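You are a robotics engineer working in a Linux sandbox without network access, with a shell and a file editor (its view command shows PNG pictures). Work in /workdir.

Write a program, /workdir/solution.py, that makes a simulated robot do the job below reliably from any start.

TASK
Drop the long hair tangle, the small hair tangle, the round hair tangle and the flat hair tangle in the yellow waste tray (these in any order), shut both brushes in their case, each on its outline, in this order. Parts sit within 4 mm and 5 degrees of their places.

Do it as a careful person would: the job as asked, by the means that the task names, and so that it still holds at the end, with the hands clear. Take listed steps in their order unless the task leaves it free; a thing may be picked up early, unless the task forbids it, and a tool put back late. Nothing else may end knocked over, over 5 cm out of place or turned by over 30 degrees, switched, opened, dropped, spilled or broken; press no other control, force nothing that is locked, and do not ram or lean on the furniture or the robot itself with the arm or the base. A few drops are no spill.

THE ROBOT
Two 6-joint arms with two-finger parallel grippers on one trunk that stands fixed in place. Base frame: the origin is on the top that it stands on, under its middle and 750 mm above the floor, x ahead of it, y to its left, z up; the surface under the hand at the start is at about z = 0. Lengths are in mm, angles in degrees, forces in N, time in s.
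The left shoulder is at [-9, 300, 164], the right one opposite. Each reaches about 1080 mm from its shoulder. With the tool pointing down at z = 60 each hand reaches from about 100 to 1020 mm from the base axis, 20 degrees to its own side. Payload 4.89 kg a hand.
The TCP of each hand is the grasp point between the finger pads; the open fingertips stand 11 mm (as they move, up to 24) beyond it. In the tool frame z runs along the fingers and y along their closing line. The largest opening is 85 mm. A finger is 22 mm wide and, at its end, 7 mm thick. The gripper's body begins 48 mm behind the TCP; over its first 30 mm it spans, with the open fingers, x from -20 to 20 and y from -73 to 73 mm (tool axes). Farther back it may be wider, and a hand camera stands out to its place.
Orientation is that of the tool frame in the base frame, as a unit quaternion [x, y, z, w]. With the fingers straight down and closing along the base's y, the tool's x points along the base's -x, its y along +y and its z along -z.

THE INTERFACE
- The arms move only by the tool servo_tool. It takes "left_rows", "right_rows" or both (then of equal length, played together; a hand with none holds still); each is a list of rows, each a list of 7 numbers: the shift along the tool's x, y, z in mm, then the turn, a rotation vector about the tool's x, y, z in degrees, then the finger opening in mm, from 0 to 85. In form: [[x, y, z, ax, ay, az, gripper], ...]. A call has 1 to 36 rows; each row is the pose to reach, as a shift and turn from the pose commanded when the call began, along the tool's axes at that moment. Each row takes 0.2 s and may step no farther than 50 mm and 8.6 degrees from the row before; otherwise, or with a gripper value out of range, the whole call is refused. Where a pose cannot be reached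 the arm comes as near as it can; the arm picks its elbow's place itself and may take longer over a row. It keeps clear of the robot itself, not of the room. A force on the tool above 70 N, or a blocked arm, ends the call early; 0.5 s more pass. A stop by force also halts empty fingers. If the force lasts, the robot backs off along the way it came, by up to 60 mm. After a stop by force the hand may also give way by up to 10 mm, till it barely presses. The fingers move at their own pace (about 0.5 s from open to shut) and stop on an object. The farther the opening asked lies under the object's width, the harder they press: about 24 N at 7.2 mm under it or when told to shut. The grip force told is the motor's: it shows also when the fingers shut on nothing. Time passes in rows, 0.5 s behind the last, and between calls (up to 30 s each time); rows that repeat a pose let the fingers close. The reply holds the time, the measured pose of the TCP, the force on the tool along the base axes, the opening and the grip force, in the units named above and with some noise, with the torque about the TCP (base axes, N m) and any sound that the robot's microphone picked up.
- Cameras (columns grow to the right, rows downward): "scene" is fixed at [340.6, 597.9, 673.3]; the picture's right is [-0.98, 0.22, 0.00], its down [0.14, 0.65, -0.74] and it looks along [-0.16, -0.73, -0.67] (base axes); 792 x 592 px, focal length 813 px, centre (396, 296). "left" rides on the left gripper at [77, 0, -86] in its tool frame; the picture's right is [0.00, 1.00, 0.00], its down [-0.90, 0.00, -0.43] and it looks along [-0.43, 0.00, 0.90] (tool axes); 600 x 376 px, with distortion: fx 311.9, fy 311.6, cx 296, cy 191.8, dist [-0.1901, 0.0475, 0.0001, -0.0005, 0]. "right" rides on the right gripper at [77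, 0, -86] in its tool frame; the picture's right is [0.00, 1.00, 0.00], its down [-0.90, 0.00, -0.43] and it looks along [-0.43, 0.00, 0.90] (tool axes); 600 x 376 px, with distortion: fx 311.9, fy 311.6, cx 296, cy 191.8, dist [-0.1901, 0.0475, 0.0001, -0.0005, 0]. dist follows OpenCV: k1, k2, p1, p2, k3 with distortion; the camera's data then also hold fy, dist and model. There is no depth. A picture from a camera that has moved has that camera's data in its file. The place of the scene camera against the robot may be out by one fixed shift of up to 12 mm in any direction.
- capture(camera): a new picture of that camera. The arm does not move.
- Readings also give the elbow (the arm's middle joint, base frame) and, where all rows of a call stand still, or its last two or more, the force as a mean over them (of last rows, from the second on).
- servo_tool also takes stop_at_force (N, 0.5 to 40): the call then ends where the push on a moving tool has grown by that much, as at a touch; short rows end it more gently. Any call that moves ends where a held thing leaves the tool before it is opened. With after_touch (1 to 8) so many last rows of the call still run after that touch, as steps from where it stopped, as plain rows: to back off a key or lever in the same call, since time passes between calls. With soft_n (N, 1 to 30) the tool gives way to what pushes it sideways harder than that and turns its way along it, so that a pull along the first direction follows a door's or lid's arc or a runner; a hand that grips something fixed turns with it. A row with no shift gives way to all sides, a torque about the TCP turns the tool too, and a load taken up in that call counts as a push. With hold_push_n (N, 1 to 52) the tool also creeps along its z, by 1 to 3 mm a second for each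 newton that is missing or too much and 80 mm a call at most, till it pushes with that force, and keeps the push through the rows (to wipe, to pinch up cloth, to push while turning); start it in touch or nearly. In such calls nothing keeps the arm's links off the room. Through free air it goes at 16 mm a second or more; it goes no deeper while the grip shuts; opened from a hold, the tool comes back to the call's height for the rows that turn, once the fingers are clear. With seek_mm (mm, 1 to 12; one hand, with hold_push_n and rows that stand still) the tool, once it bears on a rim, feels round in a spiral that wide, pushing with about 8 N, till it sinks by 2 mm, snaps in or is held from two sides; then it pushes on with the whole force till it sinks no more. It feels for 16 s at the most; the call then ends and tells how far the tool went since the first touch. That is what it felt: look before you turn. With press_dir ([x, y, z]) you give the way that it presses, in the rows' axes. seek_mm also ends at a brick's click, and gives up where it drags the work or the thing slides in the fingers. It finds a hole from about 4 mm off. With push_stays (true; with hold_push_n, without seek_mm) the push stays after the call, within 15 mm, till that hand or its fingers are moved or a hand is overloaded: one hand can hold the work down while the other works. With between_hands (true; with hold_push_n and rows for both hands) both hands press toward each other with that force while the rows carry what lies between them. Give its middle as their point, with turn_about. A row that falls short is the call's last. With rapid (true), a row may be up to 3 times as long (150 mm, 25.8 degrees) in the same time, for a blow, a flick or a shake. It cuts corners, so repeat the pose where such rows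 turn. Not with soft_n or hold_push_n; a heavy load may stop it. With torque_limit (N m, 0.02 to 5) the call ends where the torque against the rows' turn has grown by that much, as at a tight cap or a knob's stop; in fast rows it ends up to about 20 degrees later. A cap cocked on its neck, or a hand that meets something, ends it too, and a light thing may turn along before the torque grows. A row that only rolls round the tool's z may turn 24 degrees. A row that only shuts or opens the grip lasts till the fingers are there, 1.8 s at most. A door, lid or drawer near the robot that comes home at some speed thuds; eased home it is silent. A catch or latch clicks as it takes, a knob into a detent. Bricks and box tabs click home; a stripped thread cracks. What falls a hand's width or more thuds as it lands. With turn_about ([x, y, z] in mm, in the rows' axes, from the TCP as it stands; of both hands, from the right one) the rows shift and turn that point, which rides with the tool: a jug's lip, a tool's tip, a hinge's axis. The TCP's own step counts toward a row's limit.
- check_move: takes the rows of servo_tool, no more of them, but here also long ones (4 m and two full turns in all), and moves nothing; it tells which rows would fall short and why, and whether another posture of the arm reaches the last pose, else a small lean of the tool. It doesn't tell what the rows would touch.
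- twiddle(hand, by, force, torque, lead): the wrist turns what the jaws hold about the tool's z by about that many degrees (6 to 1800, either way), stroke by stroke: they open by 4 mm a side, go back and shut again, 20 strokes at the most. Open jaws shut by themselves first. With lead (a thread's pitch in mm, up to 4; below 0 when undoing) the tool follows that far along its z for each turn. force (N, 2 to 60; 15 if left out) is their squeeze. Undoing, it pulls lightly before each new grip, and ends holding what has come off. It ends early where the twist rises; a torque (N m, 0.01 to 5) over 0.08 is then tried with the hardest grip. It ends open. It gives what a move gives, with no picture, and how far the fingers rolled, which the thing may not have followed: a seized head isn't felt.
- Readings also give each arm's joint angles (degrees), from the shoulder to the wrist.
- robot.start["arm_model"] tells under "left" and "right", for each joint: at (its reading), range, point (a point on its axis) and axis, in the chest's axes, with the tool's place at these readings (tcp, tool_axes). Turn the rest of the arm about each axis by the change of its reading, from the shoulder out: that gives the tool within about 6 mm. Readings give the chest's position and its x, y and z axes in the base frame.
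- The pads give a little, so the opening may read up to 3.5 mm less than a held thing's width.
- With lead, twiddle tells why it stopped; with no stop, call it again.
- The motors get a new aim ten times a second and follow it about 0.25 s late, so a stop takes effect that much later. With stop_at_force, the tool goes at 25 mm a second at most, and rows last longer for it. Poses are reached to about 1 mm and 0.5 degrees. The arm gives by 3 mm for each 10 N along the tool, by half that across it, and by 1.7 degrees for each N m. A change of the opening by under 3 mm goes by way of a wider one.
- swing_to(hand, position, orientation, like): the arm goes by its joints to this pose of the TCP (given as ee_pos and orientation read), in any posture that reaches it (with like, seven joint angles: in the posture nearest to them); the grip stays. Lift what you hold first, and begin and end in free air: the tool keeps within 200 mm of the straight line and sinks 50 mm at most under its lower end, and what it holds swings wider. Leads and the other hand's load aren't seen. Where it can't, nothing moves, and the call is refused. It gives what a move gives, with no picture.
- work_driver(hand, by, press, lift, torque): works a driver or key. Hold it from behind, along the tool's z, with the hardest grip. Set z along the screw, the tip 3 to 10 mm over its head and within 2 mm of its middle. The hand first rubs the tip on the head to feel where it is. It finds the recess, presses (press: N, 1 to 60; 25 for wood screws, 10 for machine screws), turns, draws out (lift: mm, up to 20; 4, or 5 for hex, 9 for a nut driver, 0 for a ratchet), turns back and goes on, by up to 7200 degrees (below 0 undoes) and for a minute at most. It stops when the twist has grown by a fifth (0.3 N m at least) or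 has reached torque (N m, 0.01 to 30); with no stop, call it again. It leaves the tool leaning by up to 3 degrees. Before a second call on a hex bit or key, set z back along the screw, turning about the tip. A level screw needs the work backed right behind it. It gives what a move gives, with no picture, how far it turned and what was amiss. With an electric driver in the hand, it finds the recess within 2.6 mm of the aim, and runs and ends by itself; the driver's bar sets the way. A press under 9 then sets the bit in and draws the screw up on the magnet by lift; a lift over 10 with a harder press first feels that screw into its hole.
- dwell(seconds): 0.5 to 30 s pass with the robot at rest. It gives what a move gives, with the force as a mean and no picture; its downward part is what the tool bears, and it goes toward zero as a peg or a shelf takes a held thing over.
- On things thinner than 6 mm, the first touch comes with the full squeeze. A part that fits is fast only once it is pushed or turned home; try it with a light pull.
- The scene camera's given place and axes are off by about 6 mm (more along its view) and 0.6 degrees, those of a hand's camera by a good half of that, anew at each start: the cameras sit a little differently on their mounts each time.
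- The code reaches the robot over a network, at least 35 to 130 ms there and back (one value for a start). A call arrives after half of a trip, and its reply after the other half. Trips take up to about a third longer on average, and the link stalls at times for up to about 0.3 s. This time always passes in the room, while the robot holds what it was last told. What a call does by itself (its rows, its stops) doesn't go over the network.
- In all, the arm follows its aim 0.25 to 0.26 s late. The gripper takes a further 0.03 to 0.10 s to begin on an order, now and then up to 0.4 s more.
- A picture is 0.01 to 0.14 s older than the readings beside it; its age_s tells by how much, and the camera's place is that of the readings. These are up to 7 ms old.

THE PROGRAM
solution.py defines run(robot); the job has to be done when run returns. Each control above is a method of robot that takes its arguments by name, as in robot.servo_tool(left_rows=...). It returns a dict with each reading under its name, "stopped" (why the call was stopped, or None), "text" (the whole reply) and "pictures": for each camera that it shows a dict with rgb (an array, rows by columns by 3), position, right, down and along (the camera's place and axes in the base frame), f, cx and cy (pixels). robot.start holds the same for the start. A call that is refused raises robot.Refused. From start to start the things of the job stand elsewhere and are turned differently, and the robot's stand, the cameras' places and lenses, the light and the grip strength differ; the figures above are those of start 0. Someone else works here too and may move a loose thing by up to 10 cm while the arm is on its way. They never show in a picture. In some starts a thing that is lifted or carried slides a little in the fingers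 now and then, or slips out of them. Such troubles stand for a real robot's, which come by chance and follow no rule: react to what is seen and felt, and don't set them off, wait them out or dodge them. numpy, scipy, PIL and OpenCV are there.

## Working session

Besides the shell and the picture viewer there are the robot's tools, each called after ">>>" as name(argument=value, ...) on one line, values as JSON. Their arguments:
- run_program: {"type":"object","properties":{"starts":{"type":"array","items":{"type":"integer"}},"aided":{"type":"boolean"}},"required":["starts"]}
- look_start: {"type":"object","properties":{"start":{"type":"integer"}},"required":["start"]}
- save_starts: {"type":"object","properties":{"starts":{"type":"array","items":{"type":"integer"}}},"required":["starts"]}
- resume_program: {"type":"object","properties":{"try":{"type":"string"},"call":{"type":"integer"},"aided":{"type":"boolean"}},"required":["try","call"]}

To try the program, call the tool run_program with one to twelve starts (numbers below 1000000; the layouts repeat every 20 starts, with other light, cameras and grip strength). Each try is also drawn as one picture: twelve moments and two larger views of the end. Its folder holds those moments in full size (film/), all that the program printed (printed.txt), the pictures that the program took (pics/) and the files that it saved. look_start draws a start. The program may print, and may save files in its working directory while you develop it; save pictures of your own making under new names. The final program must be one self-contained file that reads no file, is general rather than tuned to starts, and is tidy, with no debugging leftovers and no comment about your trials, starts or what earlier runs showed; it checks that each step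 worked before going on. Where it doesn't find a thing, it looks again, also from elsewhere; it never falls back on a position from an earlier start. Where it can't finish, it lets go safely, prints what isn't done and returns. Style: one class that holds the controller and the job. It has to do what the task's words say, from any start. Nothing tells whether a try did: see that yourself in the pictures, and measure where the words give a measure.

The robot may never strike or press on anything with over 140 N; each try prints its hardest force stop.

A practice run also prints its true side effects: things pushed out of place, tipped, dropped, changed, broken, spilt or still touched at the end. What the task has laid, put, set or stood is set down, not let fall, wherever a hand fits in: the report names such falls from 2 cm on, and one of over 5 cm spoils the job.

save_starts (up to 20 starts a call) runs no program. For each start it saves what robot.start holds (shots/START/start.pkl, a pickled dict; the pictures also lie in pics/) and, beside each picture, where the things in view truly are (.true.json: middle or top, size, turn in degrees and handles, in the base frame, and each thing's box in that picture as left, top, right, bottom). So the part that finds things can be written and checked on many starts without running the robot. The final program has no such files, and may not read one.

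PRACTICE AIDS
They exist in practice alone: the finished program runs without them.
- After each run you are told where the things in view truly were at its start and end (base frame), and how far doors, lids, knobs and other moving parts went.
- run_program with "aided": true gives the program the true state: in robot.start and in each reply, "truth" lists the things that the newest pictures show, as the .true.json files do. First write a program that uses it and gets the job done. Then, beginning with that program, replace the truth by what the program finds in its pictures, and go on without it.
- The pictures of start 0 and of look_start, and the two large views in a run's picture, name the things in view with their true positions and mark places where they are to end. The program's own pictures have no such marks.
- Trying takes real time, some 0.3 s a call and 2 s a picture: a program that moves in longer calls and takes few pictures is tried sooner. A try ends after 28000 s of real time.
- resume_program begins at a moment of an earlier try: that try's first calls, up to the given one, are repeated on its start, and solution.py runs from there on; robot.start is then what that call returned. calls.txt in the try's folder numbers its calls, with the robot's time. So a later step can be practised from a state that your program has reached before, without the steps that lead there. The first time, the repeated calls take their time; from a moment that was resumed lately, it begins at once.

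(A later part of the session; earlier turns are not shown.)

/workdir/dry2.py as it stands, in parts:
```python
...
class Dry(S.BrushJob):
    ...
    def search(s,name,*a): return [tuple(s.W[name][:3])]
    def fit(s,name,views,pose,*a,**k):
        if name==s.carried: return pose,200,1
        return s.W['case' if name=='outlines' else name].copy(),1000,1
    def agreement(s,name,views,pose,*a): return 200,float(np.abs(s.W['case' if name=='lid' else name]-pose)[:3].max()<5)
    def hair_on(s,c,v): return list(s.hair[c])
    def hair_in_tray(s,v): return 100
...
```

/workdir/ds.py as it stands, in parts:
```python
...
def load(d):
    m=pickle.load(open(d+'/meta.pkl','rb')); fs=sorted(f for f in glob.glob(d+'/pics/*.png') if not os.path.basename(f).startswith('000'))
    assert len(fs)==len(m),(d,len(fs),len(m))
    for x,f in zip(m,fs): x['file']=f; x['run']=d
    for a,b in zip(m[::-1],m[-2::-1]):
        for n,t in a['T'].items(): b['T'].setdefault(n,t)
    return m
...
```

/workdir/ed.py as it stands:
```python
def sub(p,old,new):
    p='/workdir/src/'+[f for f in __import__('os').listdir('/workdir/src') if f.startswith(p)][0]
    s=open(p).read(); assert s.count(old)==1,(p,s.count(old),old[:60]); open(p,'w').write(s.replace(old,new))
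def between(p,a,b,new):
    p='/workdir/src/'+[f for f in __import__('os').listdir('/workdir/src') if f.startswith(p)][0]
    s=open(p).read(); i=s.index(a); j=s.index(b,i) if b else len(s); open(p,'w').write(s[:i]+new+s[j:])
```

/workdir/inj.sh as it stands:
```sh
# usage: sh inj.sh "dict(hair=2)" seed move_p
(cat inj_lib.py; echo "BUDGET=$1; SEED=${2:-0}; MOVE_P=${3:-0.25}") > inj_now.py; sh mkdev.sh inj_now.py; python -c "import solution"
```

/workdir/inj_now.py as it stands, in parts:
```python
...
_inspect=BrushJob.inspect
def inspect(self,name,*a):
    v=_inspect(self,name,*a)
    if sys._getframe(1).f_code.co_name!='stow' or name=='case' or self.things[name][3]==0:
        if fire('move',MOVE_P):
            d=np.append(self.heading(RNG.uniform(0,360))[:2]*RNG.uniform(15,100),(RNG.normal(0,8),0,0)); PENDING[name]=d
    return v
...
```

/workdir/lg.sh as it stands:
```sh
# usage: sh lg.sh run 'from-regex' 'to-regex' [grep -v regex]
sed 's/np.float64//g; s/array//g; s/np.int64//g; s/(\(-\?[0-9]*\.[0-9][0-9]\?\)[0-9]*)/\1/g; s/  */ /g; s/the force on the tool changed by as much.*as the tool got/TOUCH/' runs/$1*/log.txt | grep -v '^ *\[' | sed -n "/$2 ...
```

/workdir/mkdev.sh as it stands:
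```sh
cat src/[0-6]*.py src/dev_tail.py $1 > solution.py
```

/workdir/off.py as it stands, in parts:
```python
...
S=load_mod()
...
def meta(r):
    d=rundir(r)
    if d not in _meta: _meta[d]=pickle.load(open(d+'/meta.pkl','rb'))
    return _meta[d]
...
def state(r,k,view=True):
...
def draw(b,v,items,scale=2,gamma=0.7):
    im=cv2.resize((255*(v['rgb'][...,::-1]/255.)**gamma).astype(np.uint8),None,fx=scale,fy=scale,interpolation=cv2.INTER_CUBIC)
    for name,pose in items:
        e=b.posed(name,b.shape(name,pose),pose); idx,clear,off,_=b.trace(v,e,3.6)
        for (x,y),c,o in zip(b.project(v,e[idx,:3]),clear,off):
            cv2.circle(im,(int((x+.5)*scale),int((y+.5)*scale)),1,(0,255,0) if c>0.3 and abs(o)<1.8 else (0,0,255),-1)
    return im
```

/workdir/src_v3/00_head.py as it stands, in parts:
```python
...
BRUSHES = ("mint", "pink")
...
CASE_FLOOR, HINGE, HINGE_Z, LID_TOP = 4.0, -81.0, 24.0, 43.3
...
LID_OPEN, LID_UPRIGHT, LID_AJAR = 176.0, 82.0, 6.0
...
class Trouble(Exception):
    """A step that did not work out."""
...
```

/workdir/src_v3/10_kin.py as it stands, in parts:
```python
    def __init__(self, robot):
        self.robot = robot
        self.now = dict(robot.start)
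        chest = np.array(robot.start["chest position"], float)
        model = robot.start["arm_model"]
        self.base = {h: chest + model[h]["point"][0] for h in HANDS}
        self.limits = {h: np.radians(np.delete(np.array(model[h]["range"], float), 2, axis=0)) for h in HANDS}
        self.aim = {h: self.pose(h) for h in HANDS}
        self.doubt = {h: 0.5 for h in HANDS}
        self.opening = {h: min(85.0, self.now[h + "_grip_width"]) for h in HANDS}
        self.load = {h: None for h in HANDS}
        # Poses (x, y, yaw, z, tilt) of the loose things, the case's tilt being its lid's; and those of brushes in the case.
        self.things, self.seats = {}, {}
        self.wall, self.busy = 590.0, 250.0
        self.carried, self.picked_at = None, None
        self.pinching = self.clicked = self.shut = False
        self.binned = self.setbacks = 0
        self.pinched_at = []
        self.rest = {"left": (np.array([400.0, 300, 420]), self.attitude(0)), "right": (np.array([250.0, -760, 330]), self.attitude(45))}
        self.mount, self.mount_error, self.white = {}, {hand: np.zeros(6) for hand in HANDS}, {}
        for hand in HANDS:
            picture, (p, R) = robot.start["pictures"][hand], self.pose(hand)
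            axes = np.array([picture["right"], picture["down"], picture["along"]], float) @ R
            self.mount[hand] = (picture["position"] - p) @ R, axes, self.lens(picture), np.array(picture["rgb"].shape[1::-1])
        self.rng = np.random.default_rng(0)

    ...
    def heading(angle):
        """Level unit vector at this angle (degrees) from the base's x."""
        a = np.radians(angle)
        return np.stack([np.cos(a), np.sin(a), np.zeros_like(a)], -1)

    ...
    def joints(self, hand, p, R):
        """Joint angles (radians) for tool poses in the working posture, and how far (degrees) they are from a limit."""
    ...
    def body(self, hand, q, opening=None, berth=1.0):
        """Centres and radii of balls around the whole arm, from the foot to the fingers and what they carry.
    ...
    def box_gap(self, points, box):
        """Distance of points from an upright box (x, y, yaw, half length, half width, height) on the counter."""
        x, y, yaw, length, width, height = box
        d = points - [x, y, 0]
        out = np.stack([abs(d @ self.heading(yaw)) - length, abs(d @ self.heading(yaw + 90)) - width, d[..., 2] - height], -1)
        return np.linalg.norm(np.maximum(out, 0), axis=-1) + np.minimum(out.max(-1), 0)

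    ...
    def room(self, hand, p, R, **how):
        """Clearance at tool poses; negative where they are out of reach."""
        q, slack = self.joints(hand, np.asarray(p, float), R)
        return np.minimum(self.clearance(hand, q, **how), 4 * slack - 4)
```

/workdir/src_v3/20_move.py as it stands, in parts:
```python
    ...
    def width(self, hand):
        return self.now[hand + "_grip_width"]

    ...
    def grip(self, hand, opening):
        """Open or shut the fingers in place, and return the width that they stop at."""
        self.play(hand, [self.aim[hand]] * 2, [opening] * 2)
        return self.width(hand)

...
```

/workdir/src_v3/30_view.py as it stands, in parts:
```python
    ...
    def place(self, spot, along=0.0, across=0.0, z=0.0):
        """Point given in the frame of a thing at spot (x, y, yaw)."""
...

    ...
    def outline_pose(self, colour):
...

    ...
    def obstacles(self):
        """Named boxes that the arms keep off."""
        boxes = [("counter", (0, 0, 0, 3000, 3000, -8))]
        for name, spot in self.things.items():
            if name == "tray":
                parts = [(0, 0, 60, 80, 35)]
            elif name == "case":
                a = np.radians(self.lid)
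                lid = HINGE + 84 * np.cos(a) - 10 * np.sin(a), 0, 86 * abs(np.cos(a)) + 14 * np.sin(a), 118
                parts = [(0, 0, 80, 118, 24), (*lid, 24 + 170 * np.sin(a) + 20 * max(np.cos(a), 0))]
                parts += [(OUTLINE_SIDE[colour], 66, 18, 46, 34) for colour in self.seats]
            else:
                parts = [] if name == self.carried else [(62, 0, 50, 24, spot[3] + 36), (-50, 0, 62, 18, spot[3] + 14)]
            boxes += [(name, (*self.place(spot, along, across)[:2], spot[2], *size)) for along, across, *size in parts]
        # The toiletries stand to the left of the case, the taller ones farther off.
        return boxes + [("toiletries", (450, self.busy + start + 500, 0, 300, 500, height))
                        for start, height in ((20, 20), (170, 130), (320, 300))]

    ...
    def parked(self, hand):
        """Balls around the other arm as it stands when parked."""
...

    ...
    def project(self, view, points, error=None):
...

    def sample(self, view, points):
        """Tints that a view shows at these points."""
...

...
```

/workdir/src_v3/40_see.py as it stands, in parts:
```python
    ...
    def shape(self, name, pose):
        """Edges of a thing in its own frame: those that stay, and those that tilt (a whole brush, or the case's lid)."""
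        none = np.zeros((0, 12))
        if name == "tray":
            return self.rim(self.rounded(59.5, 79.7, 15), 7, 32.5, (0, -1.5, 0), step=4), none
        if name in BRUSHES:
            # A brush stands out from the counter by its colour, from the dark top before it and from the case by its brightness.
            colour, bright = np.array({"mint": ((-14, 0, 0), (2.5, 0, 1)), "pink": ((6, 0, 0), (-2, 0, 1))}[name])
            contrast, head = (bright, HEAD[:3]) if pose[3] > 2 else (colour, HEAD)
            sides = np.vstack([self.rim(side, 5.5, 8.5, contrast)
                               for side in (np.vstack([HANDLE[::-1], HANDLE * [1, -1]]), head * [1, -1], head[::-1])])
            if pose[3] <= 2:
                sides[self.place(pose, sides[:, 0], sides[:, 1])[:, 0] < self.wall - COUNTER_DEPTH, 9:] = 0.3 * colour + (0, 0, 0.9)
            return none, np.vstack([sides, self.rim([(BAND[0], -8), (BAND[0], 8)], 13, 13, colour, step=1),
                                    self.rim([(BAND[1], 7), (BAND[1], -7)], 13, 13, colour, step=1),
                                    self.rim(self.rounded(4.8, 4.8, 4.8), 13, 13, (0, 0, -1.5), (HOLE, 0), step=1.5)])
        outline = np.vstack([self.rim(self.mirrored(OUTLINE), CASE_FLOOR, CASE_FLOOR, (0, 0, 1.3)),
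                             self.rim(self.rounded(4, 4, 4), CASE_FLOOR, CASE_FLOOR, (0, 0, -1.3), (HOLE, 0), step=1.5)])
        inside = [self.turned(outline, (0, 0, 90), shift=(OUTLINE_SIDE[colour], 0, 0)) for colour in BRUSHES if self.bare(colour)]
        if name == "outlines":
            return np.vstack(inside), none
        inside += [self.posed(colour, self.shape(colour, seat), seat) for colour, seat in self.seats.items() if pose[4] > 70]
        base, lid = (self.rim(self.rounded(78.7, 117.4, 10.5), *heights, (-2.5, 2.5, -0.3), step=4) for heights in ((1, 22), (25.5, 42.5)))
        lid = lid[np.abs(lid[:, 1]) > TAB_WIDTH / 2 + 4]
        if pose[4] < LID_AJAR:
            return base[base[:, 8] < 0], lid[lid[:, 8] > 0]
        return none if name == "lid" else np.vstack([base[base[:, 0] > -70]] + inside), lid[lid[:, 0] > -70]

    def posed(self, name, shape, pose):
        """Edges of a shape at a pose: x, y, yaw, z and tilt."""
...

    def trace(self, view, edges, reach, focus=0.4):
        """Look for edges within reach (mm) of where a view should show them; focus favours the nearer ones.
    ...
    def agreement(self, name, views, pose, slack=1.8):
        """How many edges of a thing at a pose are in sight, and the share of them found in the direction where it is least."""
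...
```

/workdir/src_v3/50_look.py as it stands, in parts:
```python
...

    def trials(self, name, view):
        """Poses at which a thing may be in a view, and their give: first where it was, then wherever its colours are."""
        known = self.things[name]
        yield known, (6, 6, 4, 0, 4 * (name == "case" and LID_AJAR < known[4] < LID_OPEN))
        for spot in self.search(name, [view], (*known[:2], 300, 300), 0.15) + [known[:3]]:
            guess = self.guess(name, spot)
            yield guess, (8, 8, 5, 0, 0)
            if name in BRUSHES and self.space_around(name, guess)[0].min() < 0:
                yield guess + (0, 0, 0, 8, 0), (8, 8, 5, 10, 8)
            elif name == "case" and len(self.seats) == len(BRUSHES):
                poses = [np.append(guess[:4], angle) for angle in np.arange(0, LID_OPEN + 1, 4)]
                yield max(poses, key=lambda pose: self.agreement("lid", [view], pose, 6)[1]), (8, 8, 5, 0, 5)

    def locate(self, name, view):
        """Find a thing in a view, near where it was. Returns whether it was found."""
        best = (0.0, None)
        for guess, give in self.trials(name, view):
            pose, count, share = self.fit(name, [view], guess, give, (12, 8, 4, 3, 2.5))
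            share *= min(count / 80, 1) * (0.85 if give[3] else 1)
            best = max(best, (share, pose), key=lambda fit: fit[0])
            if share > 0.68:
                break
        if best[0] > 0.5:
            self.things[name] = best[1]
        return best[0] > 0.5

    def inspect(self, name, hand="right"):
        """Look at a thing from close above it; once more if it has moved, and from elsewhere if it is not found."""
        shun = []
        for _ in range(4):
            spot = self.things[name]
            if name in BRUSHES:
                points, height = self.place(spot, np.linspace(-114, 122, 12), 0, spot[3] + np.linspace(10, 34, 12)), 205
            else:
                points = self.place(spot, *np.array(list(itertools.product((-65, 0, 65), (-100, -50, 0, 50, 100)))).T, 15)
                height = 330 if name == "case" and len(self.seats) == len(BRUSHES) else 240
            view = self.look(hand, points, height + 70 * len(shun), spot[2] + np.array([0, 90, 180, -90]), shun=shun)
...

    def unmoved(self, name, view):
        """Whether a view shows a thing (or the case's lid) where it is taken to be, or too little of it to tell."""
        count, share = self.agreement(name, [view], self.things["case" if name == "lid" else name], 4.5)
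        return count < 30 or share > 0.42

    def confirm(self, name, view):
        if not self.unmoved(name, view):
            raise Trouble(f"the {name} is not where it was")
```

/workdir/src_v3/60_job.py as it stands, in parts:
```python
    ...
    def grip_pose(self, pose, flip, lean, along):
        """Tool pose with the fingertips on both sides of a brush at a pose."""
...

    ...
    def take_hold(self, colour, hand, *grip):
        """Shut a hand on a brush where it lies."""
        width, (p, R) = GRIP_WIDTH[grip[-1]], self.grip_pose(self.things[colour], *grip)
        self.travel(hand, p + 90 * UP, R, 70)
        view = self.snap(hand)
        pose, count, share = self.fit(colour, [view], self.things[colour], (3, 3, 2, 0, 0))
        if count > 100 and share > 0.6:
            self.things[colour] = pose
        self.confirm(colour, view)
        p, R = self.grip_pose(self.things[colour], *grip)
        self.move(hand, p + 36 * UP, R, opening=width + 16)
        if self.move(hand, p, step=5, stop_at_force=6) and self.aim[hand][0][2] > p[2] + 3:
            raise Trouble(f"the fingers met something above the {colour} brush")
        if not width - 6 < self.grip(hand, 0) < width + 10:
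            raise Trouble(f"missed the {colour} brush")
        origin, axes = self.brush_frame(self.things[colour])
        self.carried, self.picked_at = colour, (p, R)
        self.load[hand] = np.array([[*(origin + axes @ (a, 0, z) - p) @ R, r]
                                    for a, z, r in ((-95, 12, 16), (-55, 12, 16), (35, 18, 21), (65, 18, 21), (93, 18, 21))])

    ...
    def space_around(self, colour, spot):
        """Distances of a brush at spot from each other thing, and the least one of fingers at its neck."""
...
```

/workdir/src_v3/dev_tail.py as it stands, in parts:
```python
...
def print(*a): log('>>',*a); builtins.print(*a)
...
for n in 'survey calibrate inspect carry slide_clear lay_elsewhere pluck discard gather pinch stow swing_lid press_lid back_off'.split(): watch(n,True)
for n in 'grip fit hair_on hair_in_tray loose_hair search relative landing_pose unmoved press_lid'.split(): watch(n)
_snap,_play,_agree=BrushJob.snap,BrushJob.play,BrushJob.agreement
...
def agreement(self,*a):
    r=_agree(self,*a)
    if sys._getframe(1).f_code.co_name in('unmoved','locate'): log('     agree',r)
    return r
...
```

```bash
cd /workdir && python - <<'E'
from off import *
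import itertools
b,v=state('034_start60016',49)
for case,mint in (([383.85,-176.04,-83.18,0,176],[382.09,-140.54,7.22,4,0]),([384.75,-181.62,-82.77,0,176],[378.47,-144.12,7.5,4,0])):
    b.things['case']=np.array(case); b.things['mint']=np.array(mint,float)
    for hand,flip,lean in itertools.product(S.HANDS,(0,),(0,12,-12)):
        rs=[]
        for pose in (b.things['mint'],b.outline_pose('mint')):
            p,R=b.grip_pose(pose,flip,lean,S.NECK)
            rs.append(b.room(hand,p+np.linspace(0,90,3)[:,None]*S.UP,R,opening=35,touch=('mint','counter','case'),other=b.parked(hand)).round())
        print(hand,flip,lean,rs)
p,R=b.grip_pose(b.things['mint'],0,0,S.NECK); c,r=b.body('right',b.joints('right',p,R)[0],35)
for n,box in b.obstacles():
    g=(b.box_gap(c,box)-r)[18:51]; print(n,np.round(box),g.min().round(1),18+g.argmin())
E
```

```text
left 0 0 [array([ 3., 45., 88.]), array([ 3., 45., 88.])]
left 0 12 [array([ 4., 46., 91.]), array([ 4., 46., 91.])]
left 0 -12 [array([ 4., 43., 87.]), array([ 4., 44., 88.])]
right 0 0 [array([ 3., 45., 88.]), array([ 3., 45., 88.])]
right 0 12 [array([ 4., 46., 91.]), array([ 4., 46., 91.])]
right 0 -12 [array([ 4., 43., 87.]), array([ 4., 44., 88.])]
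left 0 0 [array([ 1., 45., 88.]), array([ 3., 44., 87.])]
left 0 12 [array([ 2., 46., 90.]), array([ 4., 46., 90.])]
left 0 -12 [array([ 2., 43., 87.]), array([ 2., 43., 87.])]
right 0 0 [array([ 1., 45., 88.]), array([ 3., 44., 87.])]
right 0 12 [array([ 2., 46., 90.]), array([ 4., 46., 91.])]
right 0 -12 [array([ 2., 43., 87.]), array([ 2., 43., 87.])]
counter [   0    0    0 3000 3000   -8] 42.7 47
case [ 385. -182.  -83.   80.  118.   24.] 10.7 47
case [364. -17. -83.  87. 118.  36.] 1.2 47
tray [ 436. -630. -101.   60.   80.   35.] 287.5 27
mint [ 440. -136.    8.   50.   24.   40.] 11.0 50
mint [ 329. -151.    8.   62.   18.   18.] 19.2 50
pink [ 473. -476.    3.   50.   24.   36.] 238.6 27
pink [ 361. -483.    3.   62.   18.   14.] 248.4 27
toiletries [450. 607.   0. 300. 500.  20.] 200.5 46
toiletries [450. 757.   0. 300. 500. 130.] 337.6 45
toiletries [450. 907.   0. 300. 500. 300.] 487.6 45
```

```bash
cd /workdir && python - <<'E'
from ed import *
sub('30','''                a = np.radians(self.lid)
                lid = HINGE + 84 * np.cos(a) - 10 * np.sin(a), 0, 86 * abs(np.cos(a)) + 14 * np.sin(a), 118
                parts = [(0, 0, 80, 118, 24), (*lid, 24 + 170 * np.sin(a) + 20 * max(np.cos(a), 0))]
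''','''                cos, sin, _ = self.heading(self.lid)
                parts = [(0, 0, 80, 118, 24)]
                parts += [(HINGE + (far - 43) * cos - 10 * sin, 0, 43 * abs(cos) + 14 * sin, 118, HINGE_Z + far * sin + 20 * max(cos, 0))
                          for far in (85, 170)]
''')
sub('60','''            raise Trouble(f"missed the {colour} brush")
''','''            self.grip(hand, max(width, self.width(hand)) + 16)
            raise Trouble(f"missed the {colour} brush")
''')
E
cat > thead2.py <<'E'
import os; os.environ['OMP_NUM_THREADS']=os.environ['OPENBLAS_NUM_THREADS']='1'
from off import *
from multiprocessing import Pool
def one(a):
    d,k,name,pose=a; b,v=state(d,k)
    t=b.sample(v,b.place(pose,np.array([np.linspace(-85,-45,20),np.linspace(35,95,20)])[...,None],np.linspace(-8,8,5),pose[3]+14))[...,2]
    shape=b.shape(name,pose); idx,clear,off,_=b.trace(v,b.posed(name,shape,pose),3.6,1.5)
    return d[5:],k,name,pose[3]>2,np.nanmean(t[0])-np.nanmean(t[1]),*b.agreement(name,[v],pose)
with Pool(2) as p: R=p.map(one,pickle.load(open('v/brushpics.pkl','rb')))
for name in S.BRUSHES:
    for inside in (False,True):
        r=[x for x in R if x[2]==name and x[3]==inside]
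        print(name,inside,len(r),'dark',np.percentile([x[4] for x in r],[0,1,5,50,100]),'share',np.percentile([x[6] for x in r],[0,1,5,25,50]))
for x in sorted(R,key=lambda x:x[6])[:14]: print(x[:4],np.array(x[4:]))
E
python thead2.py
```

```text
mint False 158 dark [-0.54  0.08  0.51  0.79  1.65] share [0.64 0.65 0.76 0.81 0.84]
mint True 52 dark [0.37 0.37 0.42 0.65 1.29] share [0.61 0.64 0.78 0.97 0.97]
pink False 138 dark [0.39 0.41 0.44 1.17 1.77] share [0.87 0.88 0.9  0.92 0.94]
pink True 30 dark [0.41 0.44 0.52 0.59 1.15] share [0.97 0.97 0.97 0.97 0.97]
('034_start60016', 33, 'mint', np.True_) [  0.87 139.     0.61]
('034_start60012', 33, 'mint', np.False_) [ -0.33 199.     0.64]
('034_start60012', 34, 'mint', np.False_) [ -0.54 199.     0.65]
('021_start50013', 9, 'mint', np.False_) [  0.79 199.     0.66]
('034_start60001', 33, 'mint', np.True_) [  0.65 139.     0.66]
('034_start60016', 41, 'mint', np.True_) [  0.77 139.     0.73]
('020_start1006', 11, 'mint', np.False_) [  1.32 199.     0.74]
('025_start60011', 9, 'mint', np.False_) [  1.28 199.     0.74]
('021_start50017', 11, 'mint', np.False_) [  1.27 199.     0.75]
('020_start1005', 11, 'mint', np.False_) [  1.48 199.     0.76]
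('021_start50018', 13, 'mint', np.False_) [  0.66 199.     0.76]
('021_start50018', 9, 'mint', np.False_) [  1.12 199.     0.76]
('020_start1004', 13, 'mint', np.False_) [  1.3  199.     0.77]
('034_start60016', 9, 'mint', np.False_) [  1.19 199.     0.77]
```

```bash
cd /workdir && python - <<'E'
from off import *
ims=[]
for r,k,n,pose in (('034_start60012',33,'mint',[402.7,-336,32.2,0,0]),('021_start50013',9,'mint',None)):
    b,v=state(r,k)
    if pose is None: pose=meta(r)[k+1]['things']['mint']
    im=draw(b,v,[(n,np.array(pose))],scale=2.6); c=(b.project(v,b.place(pose))*2.6).astype(int); 
    im=np.pad(im,((400,400),(400,400),(0,0))); ims.append(im[c[1]+400-170:c[1]+400+170,c[0]:c[0]+800+100])
cv2.imwrite('v/a.png',np.vstack(ims))
b,v=state('034_start60006',45); pose=b.things['case']; e=b.posed('lid',b.shape('lid',pose),pose)
idx,clear,off,_=b.trace(v,e,9,1.5); print(clear.round(2),off.round(1))
E
```

```text
[0.94 1.01 0.9  0.89 0.91 0.88 0.92 0.94 0.83 0.89 0.85 0.81 0.8  0.86 0.86 0.87 0.95 0.72 0.6  0.76 0.79 0.79 0.79 0.8  0.76 0.83 0.86 0.83 0.82 0.84 0.82 0.84 0.84 0.85 0.89 0.86 0.82 0.82 0.86
 0.81 0.86 0.79 0.52 0.32 0.22 0.2  0.21 0.19 0.18 0.13 0.23 0.28 0.27 0.26 0.23 0.22 0.28 0.21 0.22 0.24 0.22 0.21 0.24 0.27 0.24 0.18 0.2  0.21 0.2  0.24 0.18 0.17 0.17 0.25 0.19 0.13 0.3  0.42
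 0.53 0.57 0.61 0.63] [-0.9 -0.9 -0.9 -0.9 -1.3 -1.3 -1.3 -1.3 -0.9 -1.3 -1.3 -0.9 -1.3 -1.3 -1.3 -1.8 -1.3 -0.9  0.5 -0.9 -0.9 -0.4 -0.4 -0.4 -0.4 -0.4 -0.9 -0.9 -0.9 -1.3 -0.4 -0.9 -0.9 -0.9 -1.3 -1.3 -0.9  0.5  0.9
  0.5  0.5  0.5  0.5  0.9  0.5  1.8  0.9  1.8  0.9  0.5  4.1  5.4  4.5  5.   3.6  2.7  3.2  3.2  2.7  3.6  4.5  3.6  4.5  4.1  4.5  4.5  4.5  4.5  4.5  5.   4.5  4.5  5.   5.   3.6  1.8  0.9  0.9
  0.9  0.5  0.5 -0.4]
```

View /workdir/v/a.png

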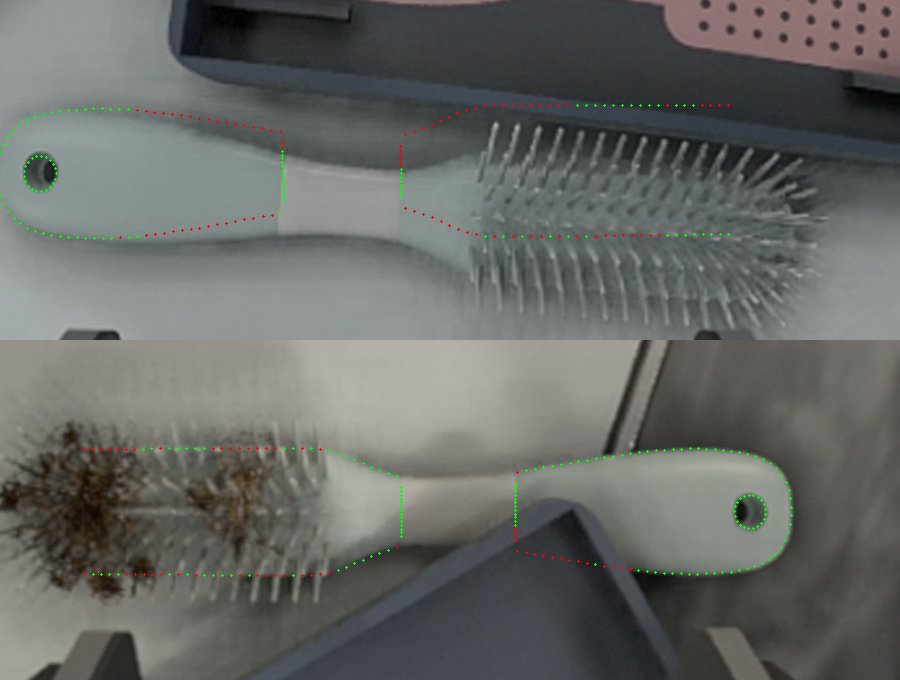

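```bash
cd /workdir && python - <<'E'
from ed import *
sub('40','"mint": ((-14, 0, 0), (2.5, 0, 1))','"mint": ((-14, -5, 0), (2.5, 0, 1))')
between('50','    def trials(','    def inspect(','''    def trials(self, name, view):
        """Poses at which a thing may be in a view, and their give: first where it was, then wherever its colours are."""
        known = self.things[name]
        yield known, (6, 6, 4, 0, 4 * (name == "case" and LID_AJAR < known[4] < LID_OPEN))
        for spot in self.search(name, [view], (*known[:2], 300, 300), 0.15) + [known[:3]]:
            guess = self.guess(name, spot)
            for turn in (0, -7, 7):
                yield guess + (0, 0, turn, 0, 0), (8, 8, 5, 0, 0)
            if name in BRUSHES and self.space_around(name, guess)[0].min() < 0:
                yield guess + (0, 0, 0, 8, 0), (8, 8, 5, 10, 8)
            elif name == "case" and len(self.seats) == len(BRUSHES):
                poses = [np.append(guess[:4], angle) for angle in np.arange(0, LID_OPEN + 1, 4)]
                yield max(poses, key=lambda pose: self.agreement("lid", [view], pose, 6)[1]), (8, 8, 5, 0, 5)

    def end_for_end(self, view, pose):
        """Whether a brush's pose has its head where the view shows the handle, which is the lighter end."""
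        ends = self.place(pose, np.linspace((-85, 35), (-45, 95), 20)[..., None], np.linspace(-8, 8, 5), pose[3] + 14)
        handle, head = np.ma.masked_invalid(self.sample(view, ends)[..., 2]).mean((0, 2))
        return bool(handle < head)

    def locate(self, name, view):
        """Find a thing in a view, near where it was. Returns whether it was found."""
        best = (0.0, None)
        for guess, give in self.trials(name, view):
            pose, count, share = self.fit(name, [view], guess, give, (12, 8, 4, 3, 2.5))
            if name in BRUSHES and self.end_for_end(view, pose):
                continue
            share *= min(count / 80, 1) * (0.85 if give[3] else 1)
            best = max(best, (share, pose), key=lambda fit: fit[0])
            if share > 0.68:
                break
        if best[0] > 0.5:
            self.things[name] = best[1]
        return best[0] > 0.5

''')
between('50','    def unmoved(',None,'''    def confirm(self, name, view):
        """Stop a step if a view shows a thing (or the case's lid) away from its place.

        A place is not doubted twice, since a close look has found the thing there again in between.
        """
        pose = self.things["case" if name == "lid" else name]
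        count, share = self.agreement(name, [view], pose, 4.5)
        if count >= 30 and share < 0.42 and all(np.abs(pose - doubted).max() > 3 for doubted in self.doubted):
            self.doubted.append(pose.copy())
            raise Trouble(f"the {name} is not where it was")

''')
sub('10','self.pinched_at = []','self.pinched_at, self.doubted = [], []')
s=open('src/dev_tail.py').read().replace('landing_pose unmoved press_lid','landing_pose press_lid').replace("in('unmoved','locate')","in('confirm','locate')"); open('src/dev_tail.py','w').write(s)
E
sed -i "s/    def hair_on(s,c,v)/    def end_for_end(s,*a): return False\n    def hair_on(s,c,v)/" dry2.py
python thead2.py; python - <<'E'
from off import *
import time
for r,k in (('034_start60012',33),('034_start60012',34),('034_start60016',33),('034_start60001',33),('034_start60016',41)):
    b,v=state(r,k); t=time.time(); print(b.locate('mint',v),b.things['mint'],b.agreement('mint',[v],b.things['mint']),round(time.time()-t,1))
E
```

```text
mint False 158 dark [-0.54  0.08  0.51  0.79  1.65] share [0.64 0.68 0.8  0.84 0.87]
mint True 52 dark [0.37 0.37 0.42 0.65 1.29] share [0.61 0.64 0.78 0.97 0.97]
pink False 138 dark [0.39 0.41 0.44 1.17 1.77] share [0.87 0.88 0.9  0.92 0.94]
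pink True 30 dark [0.41 0.44 0.52 0.59 1.15] share [0.97 0.97 0.97 0.97 0.97]
('034_start60016', 33, 'mint', np.True_) [  0.87 139.     0.61]
('034_start60012', 34, 'mint', np.False_) [ -0.54 199.     0.64]
('034_start60012', 33, 'mint', np.False_) [ -0.33 199.     0.66]
('034_start60001', 33, 'mint', np.True_) [  0.65 139.     0.66]
('021_start50013', 9, 'mint', np.False_) [  0.79 199.     0.7 ]
('034_start60016', 41, 'mint', np.True_) [  0.77 139.     0.73]
('020_start1005', 11, 'mint', np.False_) [  1.48 199.     0.8 ]
('021_start50018', 9, 'mint', np.False_) [  1.12 199.     0.8 ]
('034_start60006', 9, 'mint', np.False_) [  1.18 199.     0.8 ]
('020_start1009', 11, 'mint', np.False_) [  1.43 199.     0.8 ]
('021_start50018', 13, 'mint', np.False_) [  0.66 199.     0.8 ]
('034_start60001', 38, 'mint', np.False_) [  0.56 199.     0.8 ]
('021_start50017', 11, 'mint', np.False_) [  1.27 199.     0.81]
('021_start50013', 11, 'mint', np.False_) [  1.24 199.     0.81]
True [ 406.98 -343.7    26.71    0.      0.  ] (199, np.float64(0.8391913792664089)) 5.2
True [ 406.37 -343.42   27.14    0.      0.  ] (199, np.float64(0.8253069007192079)) 1.9
True [ 357.59 -225.37   13.17   20.82   -3.98] (139, np.float64(0.6109085969236792)) 4.4
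True [ 440.24 -222.86   25.67   22.11   -2.02] (139, np.float64(0.6617904637343407)) 5.2
True [ 380.07 -206.24    3.97   17.96   -5.66] (139, np.float64(0.7246449935651229)) 3.2
```

```bash
cd /workdir && sh inj.sh "dict(brush=2,move=2,tray=1,lid=1)" 1 0.2
```

```text
(no output)
```

>>> run_program(starts=[60012,60016,60003,60008,60013])

```text
start 60012: the program ran to its end; ended at 642 s after 277 calls; force stops 0; side effects: none; picture: runs/035_start60012/film.png
truly, at the start (base frame, mm): long hair tangle middle [419.0, -553.0, 32.0]; waste tray top [451.0, -706.0, 4.0], turned -102.0 degrees; small hair tangle middle [462.0, -554.0, 32.0]; round hair tangle middle [504.0, -419.0, 32.0]; flat hair tangle middle [467.0, -432.0, 32.0]; brush case middle [413.0, -225.0, 12.0], turned -65.0 degrees; mint hairbrush middle [427.0, -441.0, 14.0], turned 15.0 degrees; pink hairbrush middle [375.0, -563.0, 14.0], turned 6.0 degrees; brush case lid middle [343.0, -76.0, 15.0], turned to 176.0 degrees (shut 0.0, open 176.0); old toothbrush middle [260.0, 65.0, 8.0], turned -10.0 degrees; brush-cleaning rake middle [251.0, 130.0, 7.0], turned 10.0 degrees; yellow waste tray middle [451.0, -706.0, 18.0], turned -102.0 degrees; lilac hairbrush middle [306.0, 210.0, 14.0], turned 3.0 degrees; plastic cup middle [405.0, 300.0, 50.0], turned -90.0 degrees
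truly, at the end (base frame, mm): long hair tangle middle [415.0, -716.0, 9.0]; waste tray top [451.0, -706.0, 4.0], turned -102.0 degrees; small hair tangle middle [491.0, -679.0, 8.0]; round hair tangle middle [483.0, -740.0, 9.0]; flat hair tangle middle [420.0, -675.0, 8.0]; brush case middle [413.0, -223.0, 12.0], turned -65.0 degrees; mint hairbrush middle [399.0, -191.0, 19.0], turned 25.0 degrees; pink hairbrush middle [429.0, -256.0, 19.0], turned 25.0 degrees; plastic cup middle [405.0, 300.0, 50.0], turned -90.0 degrees; yellow waste tray middle [451.0, -706.0, 18.0], turned -102.0 degrees; hair dryer switch middle [438.0, 446.0, 44.0], slid to -0.0 (shut 0.0, open 24.0); spray bottle middle [440.0, 545.0, 135.0], turned 0.0 degrees; hair dryer middle [467.0, 412.0, 35.0], turned -90.0 degrees; lilac hairbrush middle [306.0, 210.0, 14.0], turned 3.0 degrees; sponge middle [250.0, 300.0, 16.0]
truly, parts that move: brush case lid turns from 0 (shut) to 176 (open) degrees: 176 at the start, 127.3 to 176 on the way, 176 at the end; hair dryer switch slides from 0 (shut) to 24 (open) mm: -0 at the start, -0 to -0 on the way, -0 at the end
INJ belief of tray off by [-26. -77.   2.] before hair_on
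INJ mint dropped at 0.08 [ 408. -423.   74.]
Setback: injected: held thing left.
INJ belief of case off by [-8. 45. 14.] before choose_grip
INJ mint dropped at 0.04 [ 400. -404.   74.]
Setback: injected: held thing left.
INJ lid left at 127
INJ belief of case off by [-46. -41.   2.] before swing_lid
Setback: the lid is not where it was.
Setback: the lid is not where it was.
Setback: missed the tab of the lid.
Setback: missed the tab of the lid.
Setback: missed the tab of the lid.
Giving up: too many setbacks.
Not done: the case is not shut.
seats [array([ 1.4, -0.2, -0.4]), array([-0.4,  0.1, -0.2])]

start 60016: the program ran to its end; ended at 573 s after 238 calls; force stops 0; side effects: none; picture: runs/035_start60016/film.png
truly, at the start (base frame, mm): long hair tangle middle [456.0, -470.0, 32.0]; waste tray top [435.0, -629.0, 4.0], turned -102.0 degrees; small hair tangle middle [499.0, -472.0, 32.0]; round hair tangle middle [418.0, -362.0, 32.0]; flat hair tangle middle [380.0, -372.0, 32.0]; brush case middle [384.0, -175.0, 12.0], turned -83.0 degrees; mint hairbrush middle [340.0, -377.0, 14.0], turned 10.0 degrees; pink hairbrush middle [412.0, -478.0, 14.0], turned 4.0 degrees; yellow waste tray middle [435.0, -629.0, 18.0], turned -102.0 degrees; brush case lid middle [364.0, -12.0, 15.0], turned to 176.0 degrees (shut 0.0, open 176.0)
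truly, at the end (base frame, mm): long hair tangle middle [399.0, -642.0, 9.0]; waste tray top [435.0, -629.0, 4.0], turned -102.0 degrees; small hair tangle middle [465.0, -629.0, 8.0]; round hair tangle middle [463.0, -659.0, 9.0]; flat hair tangle middle [405.0, -601.0, 8.0]; brush case middle [384.0, -176.0, 12.0], turned -82.0 degrees; mint hairbrush middle [379.0, -141.0, 19.0], turned 7.0 degrees; pink hairbrush middle [389.0, -211.0, 19.0], turned 7.0 degrees; plastic cup middle [405.0, 400.0, 50.0], turned -90.0 degrees; yellow waste tray middle [435.0, -629.0, 18.0], turned -102.0 degrees; lilac hairbrush middle [306.0, 310.0, 14.0], turned 3.0 degrees; sponge middle [250.0, 400.0, 16.0]; brush-cleaning rake middle [251.0, 230.0, 7.0], turned 10.0 degrees
truly, parts that move: brush case lid turns from 0 (shut) to 176 (open) degrees: 176 at the start, -0 to 176 on the way, -0 at the end; hair dryer switch slides from 0 (shut) to 24 (open) mm: -0 at the start, -0 to -0 on the way, -0 at the end; top right table drawer slides from 0 (shut) to 344 (open) mm: 0 at the start, 0 to 0 on the way, 0 at the end
INJ belief of tray off by [-83. -53.   1.] before hair_on
INJ mint dropped at 1.01 [ 371. -155.   76.]
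Setback: injected: held thing left.
INJ belief of case off by [-43.  56.   0.] before choose_grip
Setback: the case is not where it was.
INJ pink dropped at 0.12 [ 396. -446.   74.]
Setback: injected: held thing left.
INJ lid left at 19
The job is done.
seats [array([ 0.1,  0.6, -0.3]), array([ 0.2, -0.6, -0.3])]

start 60003: the program ran to its end; ended at 619 s after 261 calls; force stops 0; side effects: none; picture: runs/035_start60003/film.png
truly, at the start (base frame, mm): long hair tangle middle [430.0, -299.0, 32.0]; waste tray top [407.0, -473.0, 4.0], turned -62.0 degrees; small hair tangle middle [471.0, -311.0, 32.0]; round hair tangle middle [433.0, -213.0, 32.0]; flat hair tangle middle [393.0, -215.0, 32.0]; brush case middle [330.0, 6.0, 12.0], turned -8.0 degrees; mint hairbrush middle [353.0, -213.0, 14.0], turned 0.0 degrees; pink hairbrush middle [385.0, -297.0, 14.0], turned -8.0 degrees; yellow waste tray middle [407.0, -473.0, 18.0], turned -62.0 degrees; brush case lid middle [167.0, 28.0, 15.0], turned to 176.0 degrees (shut 0.0, open 176.0)
truly, at the end (base frame, mm): long hair tangle middle [388.0, -503.0, 9.0]; waste tray top [407.0, -473.0, 4.0], turned -62.0 degrees; small hair tangle middle [422.0, -438.0, 8.0]; round hair tangle middle [445.0, -480.0, 9.0]; flat hair tangle middle [369.0, -470.0, 8.0]; brush case middle [335.0, 6.0, 12.0], turned -7.0 degrees; mint hairbrush middle [300.0, 11.0, 19.0], turned 82.0 degrees; pink hairbrush middle [370.0, 1.0, 19.0], turned 82.0 degrees
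truly, parts that move: brush case lid turns from 0 (shut) to 176 (open) degrees: 176 at the start, -0 to 176 on the way, -0 at the end
INJ belief of mint off by [69. 67.  4.] before hair_on
INJ belief of tray off by [87. 19.  3.] before hair_on
Setback: the mint is not where it was.
INJ belief of pink off by [-79. -49.   2.] before choose_grip
Setback: the pink is not where it was.
INJ pink dropped at 0.56 [ 360. -137.   75.]
Setback: injected: held thing left.
INJ pink dropped at 0.09 [ 367. -145.   74.]
Setback: injected: held thing left.
The job is done.
seats [array([-0.7, -0.7, -0.7]), array([-1. , -0.3, -0.1])]

start 60008: the program ran to its end; ended at 568 s after 220 calls; force stops 0; side effects: none; picture: runs/035_start60008/film.png
truly, at the start (base frame, mm): long hair tangle middle [407.0, -449.0, 32.0]; waste tray top [349.0, -621.0, 4.0], turned -90.0 degrees; small hair tangle middle [450.0, -455.0, 32.0]; round hair tangle middle [345.0, -329.0, 32.0]; flat hair tangle middle [306.0, -337.0, 32.0]; brush case middle [355.0, -185.0, 12.0], turned -79.0 degrees; mint hairbrush middle [266.0, -341.0, 14.0], turned 8.0 degrees; pink hairbrush middle [362.0, -454.0, 14.0], turned 0.0 degrees; brush case lid middle [324.0, -24.0, 15.0], turned to 176.0 degrees (shut 0.0, open 176.0); yellow waste tray middle [349.0, -621.0, 18.0], turned -90.0 degrees; old toothbrush middle [260.0, 165.0, 8.0], turned -10.0 degrees; lilac hairbrush middle [306.0, 310.0, 14.0], turned 3.0 degrees
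truly, at the end (base frame, mm): long hair tangle middle [315.0, -640.0, 9.0]; waste tray top [349.0, -621.0, 4.0], turned -90.0 degrees; small hair tangle middle [373.0, -612.0, 8.0]; round hair tangle middle [383.0, -648.0, 12.0]; flat hair tangle middle [306.0, -585.0, 8.0]; brush case middle [356.0, -185.0, 12.0], turned -79.0 degrees; mint hairbrush middle [376.0, -236.0, 30.0], turned 2.0 degrees; pink hairbrush middle [363.0, -455.0, 14.0], turned 0.0 degrees; yellow waste tray middle [349.0, -621.0, 18.0], turned -90.0 degrees
truly, parts that move: brush case lid turns from 0 (shut) to 176 (open) degrees: 176 at the start, 176 to 176 on the way, 176 at the end; hair dryer switch slides from 0 (shut) to 24 (open) mm: -0 at the start, -0 to -0 on the way, -0 at the end
INJ belief of tray off by [-50. -20.  12.] before hair_on
INJ belief of pink off by [-42.  85.   0.] before hair_on
Setback: the pink is not where it was.
INJ mint dropped at 0.49 [ 373. -253.   75.]
Setback: injected: held thing left.
Setback: the mint is not where it was.
INJ belief of case off by [47.  5. -1.] before choose_grip
Setback: the fingers met something above the mint brush.
Setback: the fingers met something above the mint brush.
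Setback: the fingers met something above the mint brush.
Giving up: too many setbacks.
Not done: the mint brush is not on its outline; the pink brush is not on its outline; the case is not shut.
seats []

start 60013: the program ran to its end; ended at 654 s after 257 calls; force stops 0; side effects: none; picture: runs/035_start60013/film.png
truly, at the start (base frame, mm): long hair tangle middle [450.0, -498.0, 32.0]; waste tray top [434.0, -694.0, 4.0], turned -117.0 degrees; small hair tangle middle [491.0, -487.0, 32.0]; round hair tangle middle [371.0, -331.0, 32.0]; flat hair tangle middle [334.0, -347.0, 32.0]; brush case middle [319.0, -119.0, 12.0], turned 51.0 degrees; mint hairbrush middle [296.0, -359.0, 14.0], turned 19.0 degrees; pink hairbrush middle [411.0, -520.0, 14.0], turned 22.0 degrees; old toothbrush middle [260.0, 115.0, 8.0], turned -10.0 degrees; yellow waste tray middle [434.0, -694.0, 18.0], turned -117.0 degrees; brush case lid middle [215.0, -246.0, 15.0], turned to 176.0 degrees (shut 0.0, open 176.0); lilac hairbrush middle [306.0, 260.0, 14.0], turned 3.0 degrees
truly, at the end (base frame, mm): long hair tangle middle [398.0, -700.0, 9.0]; waste tray top [434.0, -694.0, 4.0], turned -117.0 degrees; small hair tangle middle [459.0, -701.0, 8.0]; round hair tangle middle [458.0, -736.0, 9.0]; flat hair tangle middle [416.0, -660.0, 8.0]; brush case middle [318.0, -114.0, 12.0], turned 51.0 degrees; mint hairbrush middle [296.0, -142.0, 19.0], turned 142.0 degrees; pink hairbrush middle [341.0, -88.0, 19.0], turned 142.0 degrees; yellow waste tray middle [434.0, -694.0, 18.0], turned -117.0 degrees; lilac hairbrush middle [306.0, 260.0, 14.0], turned 3.0 degrees
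truly, parts that move: brush case lid turns from 0 (shut) to 176 (open) degrees: 176 at the start, -0 to 176 on the way, -0 at the end; hair dryer switch slides from 0 (shut) to 24 (open) mm: -0 at the start, -0 to -0 on the way, -0 at the end
INJ belief of mint off by [-35.  16. -11.] before hair_on
Setback: found no way to slide the mint brush clear.
INJ belief of mint off by [-18. -16.  -1.] before hair_on
Setback: the mint is not where it was.
INJ belief of tray off by [-38.  77.  -1.] before hair_on
INJ pink dropped at 0.68 [ 370. -247.   75.]
Setback: injected: held thing left.
INJ lid left at 38
The job is done.
seats [array([-0.4, -1.3,  0.3]), array([-1.7,  1.3,  0.1])]
```

```bash
cd /workdir && sh lg.sh 035_start60012 'lid left' 'missed the tab' 'play|survey|search (tray|mint|pink)' | head -60; echo -----; sh lg.sh 035_start60008 'dropped at' 'zzz' 'survey|search|agree' | grep -v "^ *\[" | head -64
```

```text
>> INJ lid left at 127
469 swing_lid 1 [127.35831675085387]
 pic 52 right shut_lid/swing_lid/swing_lid
 agree (100, 0.93)
 grip right -> 44.0
 grip right -> 55.9
489 inspect case
 pic 53 right shut_lid/inspect/inspect
 fit case -> (([ 412.59, -223.83, -65.37, 0. , 82. ]), 527, 0.70)
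>> INJ belief of case off by [-46. -41. 2.] before swing_lid
492 swing_lid -1 [0, 12, 25, 40]
 pic 54 right shut_lid/swing_lid/swing_lid
 agree (81, 0.26)
 ! swing_lid the lid is not where it was {'left': (84.8, [399.3, 300.5, 420.1]), 'right': (58.1, [329.2, -189.7, 255.4])}
>> Setback: the lid is not where it was.
496 back_off
 search case -> [(412.0, -224.0, (-64))]
513 inspect case
 pic 58 right shut_lid/inspect/inspect
 fit case -> (([ 411.93, -223.91, -65.34, 0. , 82. ]), 498, 0.73)
518 swing_lid -1 [0, 12, 25, 40]
 pic 59 right shut_lid/swing_lid/swing_lid
 agree (118, 0.04)
 ! swing_lid the lid is not where it was {'left': (84.8, [399.0, 300.1, 419.3]), 'right': (58.4, [375.5, -146.7, 254.6])}
>> Setback: the lid is not where it was.
526 back_off
 search case -> [(412.0, -224.0, (-64))]
544 inspect case
 pic 63 right shut_lid/inspect/inspect
 fit case -> (([ 411.95, -223.91, -65.34, 0. , 81.53]), 497, 0.73)
550 swing_lid -1 [0, 12, 25, 40]
 pic 64 right shut_lid/swing_lid/swing_lid
 agree (118, 0.07)
 grip right -> 41.4
 grip right -> 56.6
 ! swing_lid missed the tab of the lid {'left': (84.8, [399.5, 300.5, 419.6]), 'right': (56.6, [376.4, -146.1, 253.5])}
-----
>> INJ mint dropped at 0.49 [ 373. -253. 75.]
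 ! carry injected: held thing left {'left': (0.1, [397.2, 301.3, 417.1]), 'right': (0.0, [372.3, -253.0, 74.4])}
 ! stow injected: held thing left {'left': (0.1, [397.2, 301.3, 417.1]), 'right': (0.0, [372.3, -253.0, 74.4])}
>> Setback: injected: held thing left.
381 back_off
 grip right -> 11.9
401 stow mint
401 inspect mint
 pic 41 right stow/inspect/inspect
 fit mint -> (([ 376.43, -238.14, 1.48, 4. , 0. ]), 139, 0.60)
 fit mint -> (([ 376.43, -238.09, 1.51, 4. , 0. ]), 139, 0.60)
 fit mint -> (([ 376.44, -238.13, 1.47, 4. , 0. ]), 139, 0.60)
 fit mint -> (([ 376.42, -238.01, 1.59, 4. , 0. ]), 139, 0.60)
 fit mint -> (([ 378.43, -237.7 , 1.34, 18.36, 3.98]), 139, 0.63)
 fit mint -> (([ 234.35, -249.43, -174.12, 0. , 0. ]), 199, 0.30)
 fit mint -> (([ 234.87, -235.76, -182.98, 0. , 0. ]), 199, 0.29)
 fit mint -> (([ 234.53, -250.24, -173.57, 0. , 0. ]), 199, 0.30)
 fit mint -> (([ 252.68, -245.19, -173.17, 14.38, -30.63]), 139, 0.61)
 fit mint -> (([ 376.44, -238.12, 1.49, 4. , 0. ]), 139, 0.60)
 fit mint -> (([ 376.43, -238.21, 1.41, 4. , 0. ]), 139, 0.60)
 fit mint -> (([ 376.43, -238.08, 1.54, 4. , 0. ]), 139, 0.60)
 fit mint -> (([ 378.43, -237.74, 1.32, 18.35, 3.92]), 139, 0.63)
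412 inspect case right
 pic 42 right stow/inspect/inspect
 fit case -> (([ 356.31, -184.41, -78.87, 0. , 176. ]), 637, 0.75)
419 carry mint [ 349.56 -150.07 11.13 4. 0. ] ('right', 0, 12, -13.0)
 pic 43 right stow/carry/take_hold
 fit mint -> (([ 381.94, -236.84, 2.35, 4. , 0. ]), 123, 0.48)
 ! carry the mint is not where it was {'left': (85.2, [398.4, 299.8, 417.4]), 'right': (70.0, [358.5, -239.1, 121.7])}
 ! stow the mint is not where it was {'left': (85.2, [398.4, 299.8, 417.4]), 'right': (70.0, [358.5, -239.1, 121.7])}
>> Setback: the mint is not where it was.
422 back_off
438 stow mint
438 inspect mint
 pic 47 right stow/inspect/inspect
 fit mint -> (([ 376.39, -238.13, 1.39, 4. , 0. ]), 139, 0.60)
 fit mint -> (([ 376.38, -238.07, 1.44, 4. , 0. ]), 139, 0.60)
 fit mint -> (([ 376.41, -238.14, 1.38, 4. , 0. ]), 139, 0.60)
 fit mint -> (([ 376.36, -237.99, 1.51, 4. , 0. ]), 139, 0.60)
 fit mint -> (([ 378.75, -237.55, 1.31, 19.44, 4.41]), 139, 0.63)
 fit mint -> (([ 234.56, -248.63, -174.67, 0. , 0. ]), 199, 0.31)
 fit mint -> (([ 235.05, -234.96, -183.53, 0. , 0. ]), 199, 0.30)
 fit mint -> (([ 234.61, -249.43, -174.11, 0. , 0. ]), 199, 0.31)
 fit mint -> (([ 252.83, -245.04, -172.8 , 14.91, -29.77]), 139, 0.61)
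 fit mint -> (([ 376.38, -238.13, 1.39, 4. , 0. ]), 139, 0.60)
 fit mint -> (([ 376.4 , -238.19, 1.34, 4. , 0. ]), 139, 0.60)
 fit mint -> (([ 376.38, -238.05, 1.47, 4. , 0. ]), 139, 0.60)
 fit mint -> (([ 378.76, -237.6 , 1.26, 19.42, 4.43]), 139, 0.63)
450 inspect case left
 pic 48 left stow/inspect/inspect
 fit case -> (([ 355.47, -185.54, -78.68, 0. , 176. ]), 638, 0.73)
>> INJ belief of case off by [47. 5. -1.] before choose_grip
463 carry mint [ 396.02 -145.82 9.85 4. 0. ] ('left', 0, 12, -13.0)
 pic 49 left stow/carry/take_hold
 fit mint -> (([ 380.82, -237.54, 2.66, 4. , 0. ]), 124, 0.50)
 play stow/carry/take_hold/move left stopped in row 6 (left hand): TOUCH off [-0.54 -0.69 17.07] w 35.2 
 ! carry the fingers met something above the mint brush {'left': (35.2, [357.9, -239.3, 48.5]), 'right': (84.9, [249.3, -759.2, 329.6])}
 ! stow the fingers met something above the mint brush {'left': (35.2, [357.9, -239.3, 48.5]), 'right': (84.9, [249.3, -759.2, 329.6])}
>> Setback: the fingers met something above the mint brush.
470 back_off
484 stow mint
484 inspect mint
 pic 53 right stow/inspect/inspect
 fit mint -> (([ 376.38, -238.23, 1.37, 4. , 0. ]), 139, 0.60)
```

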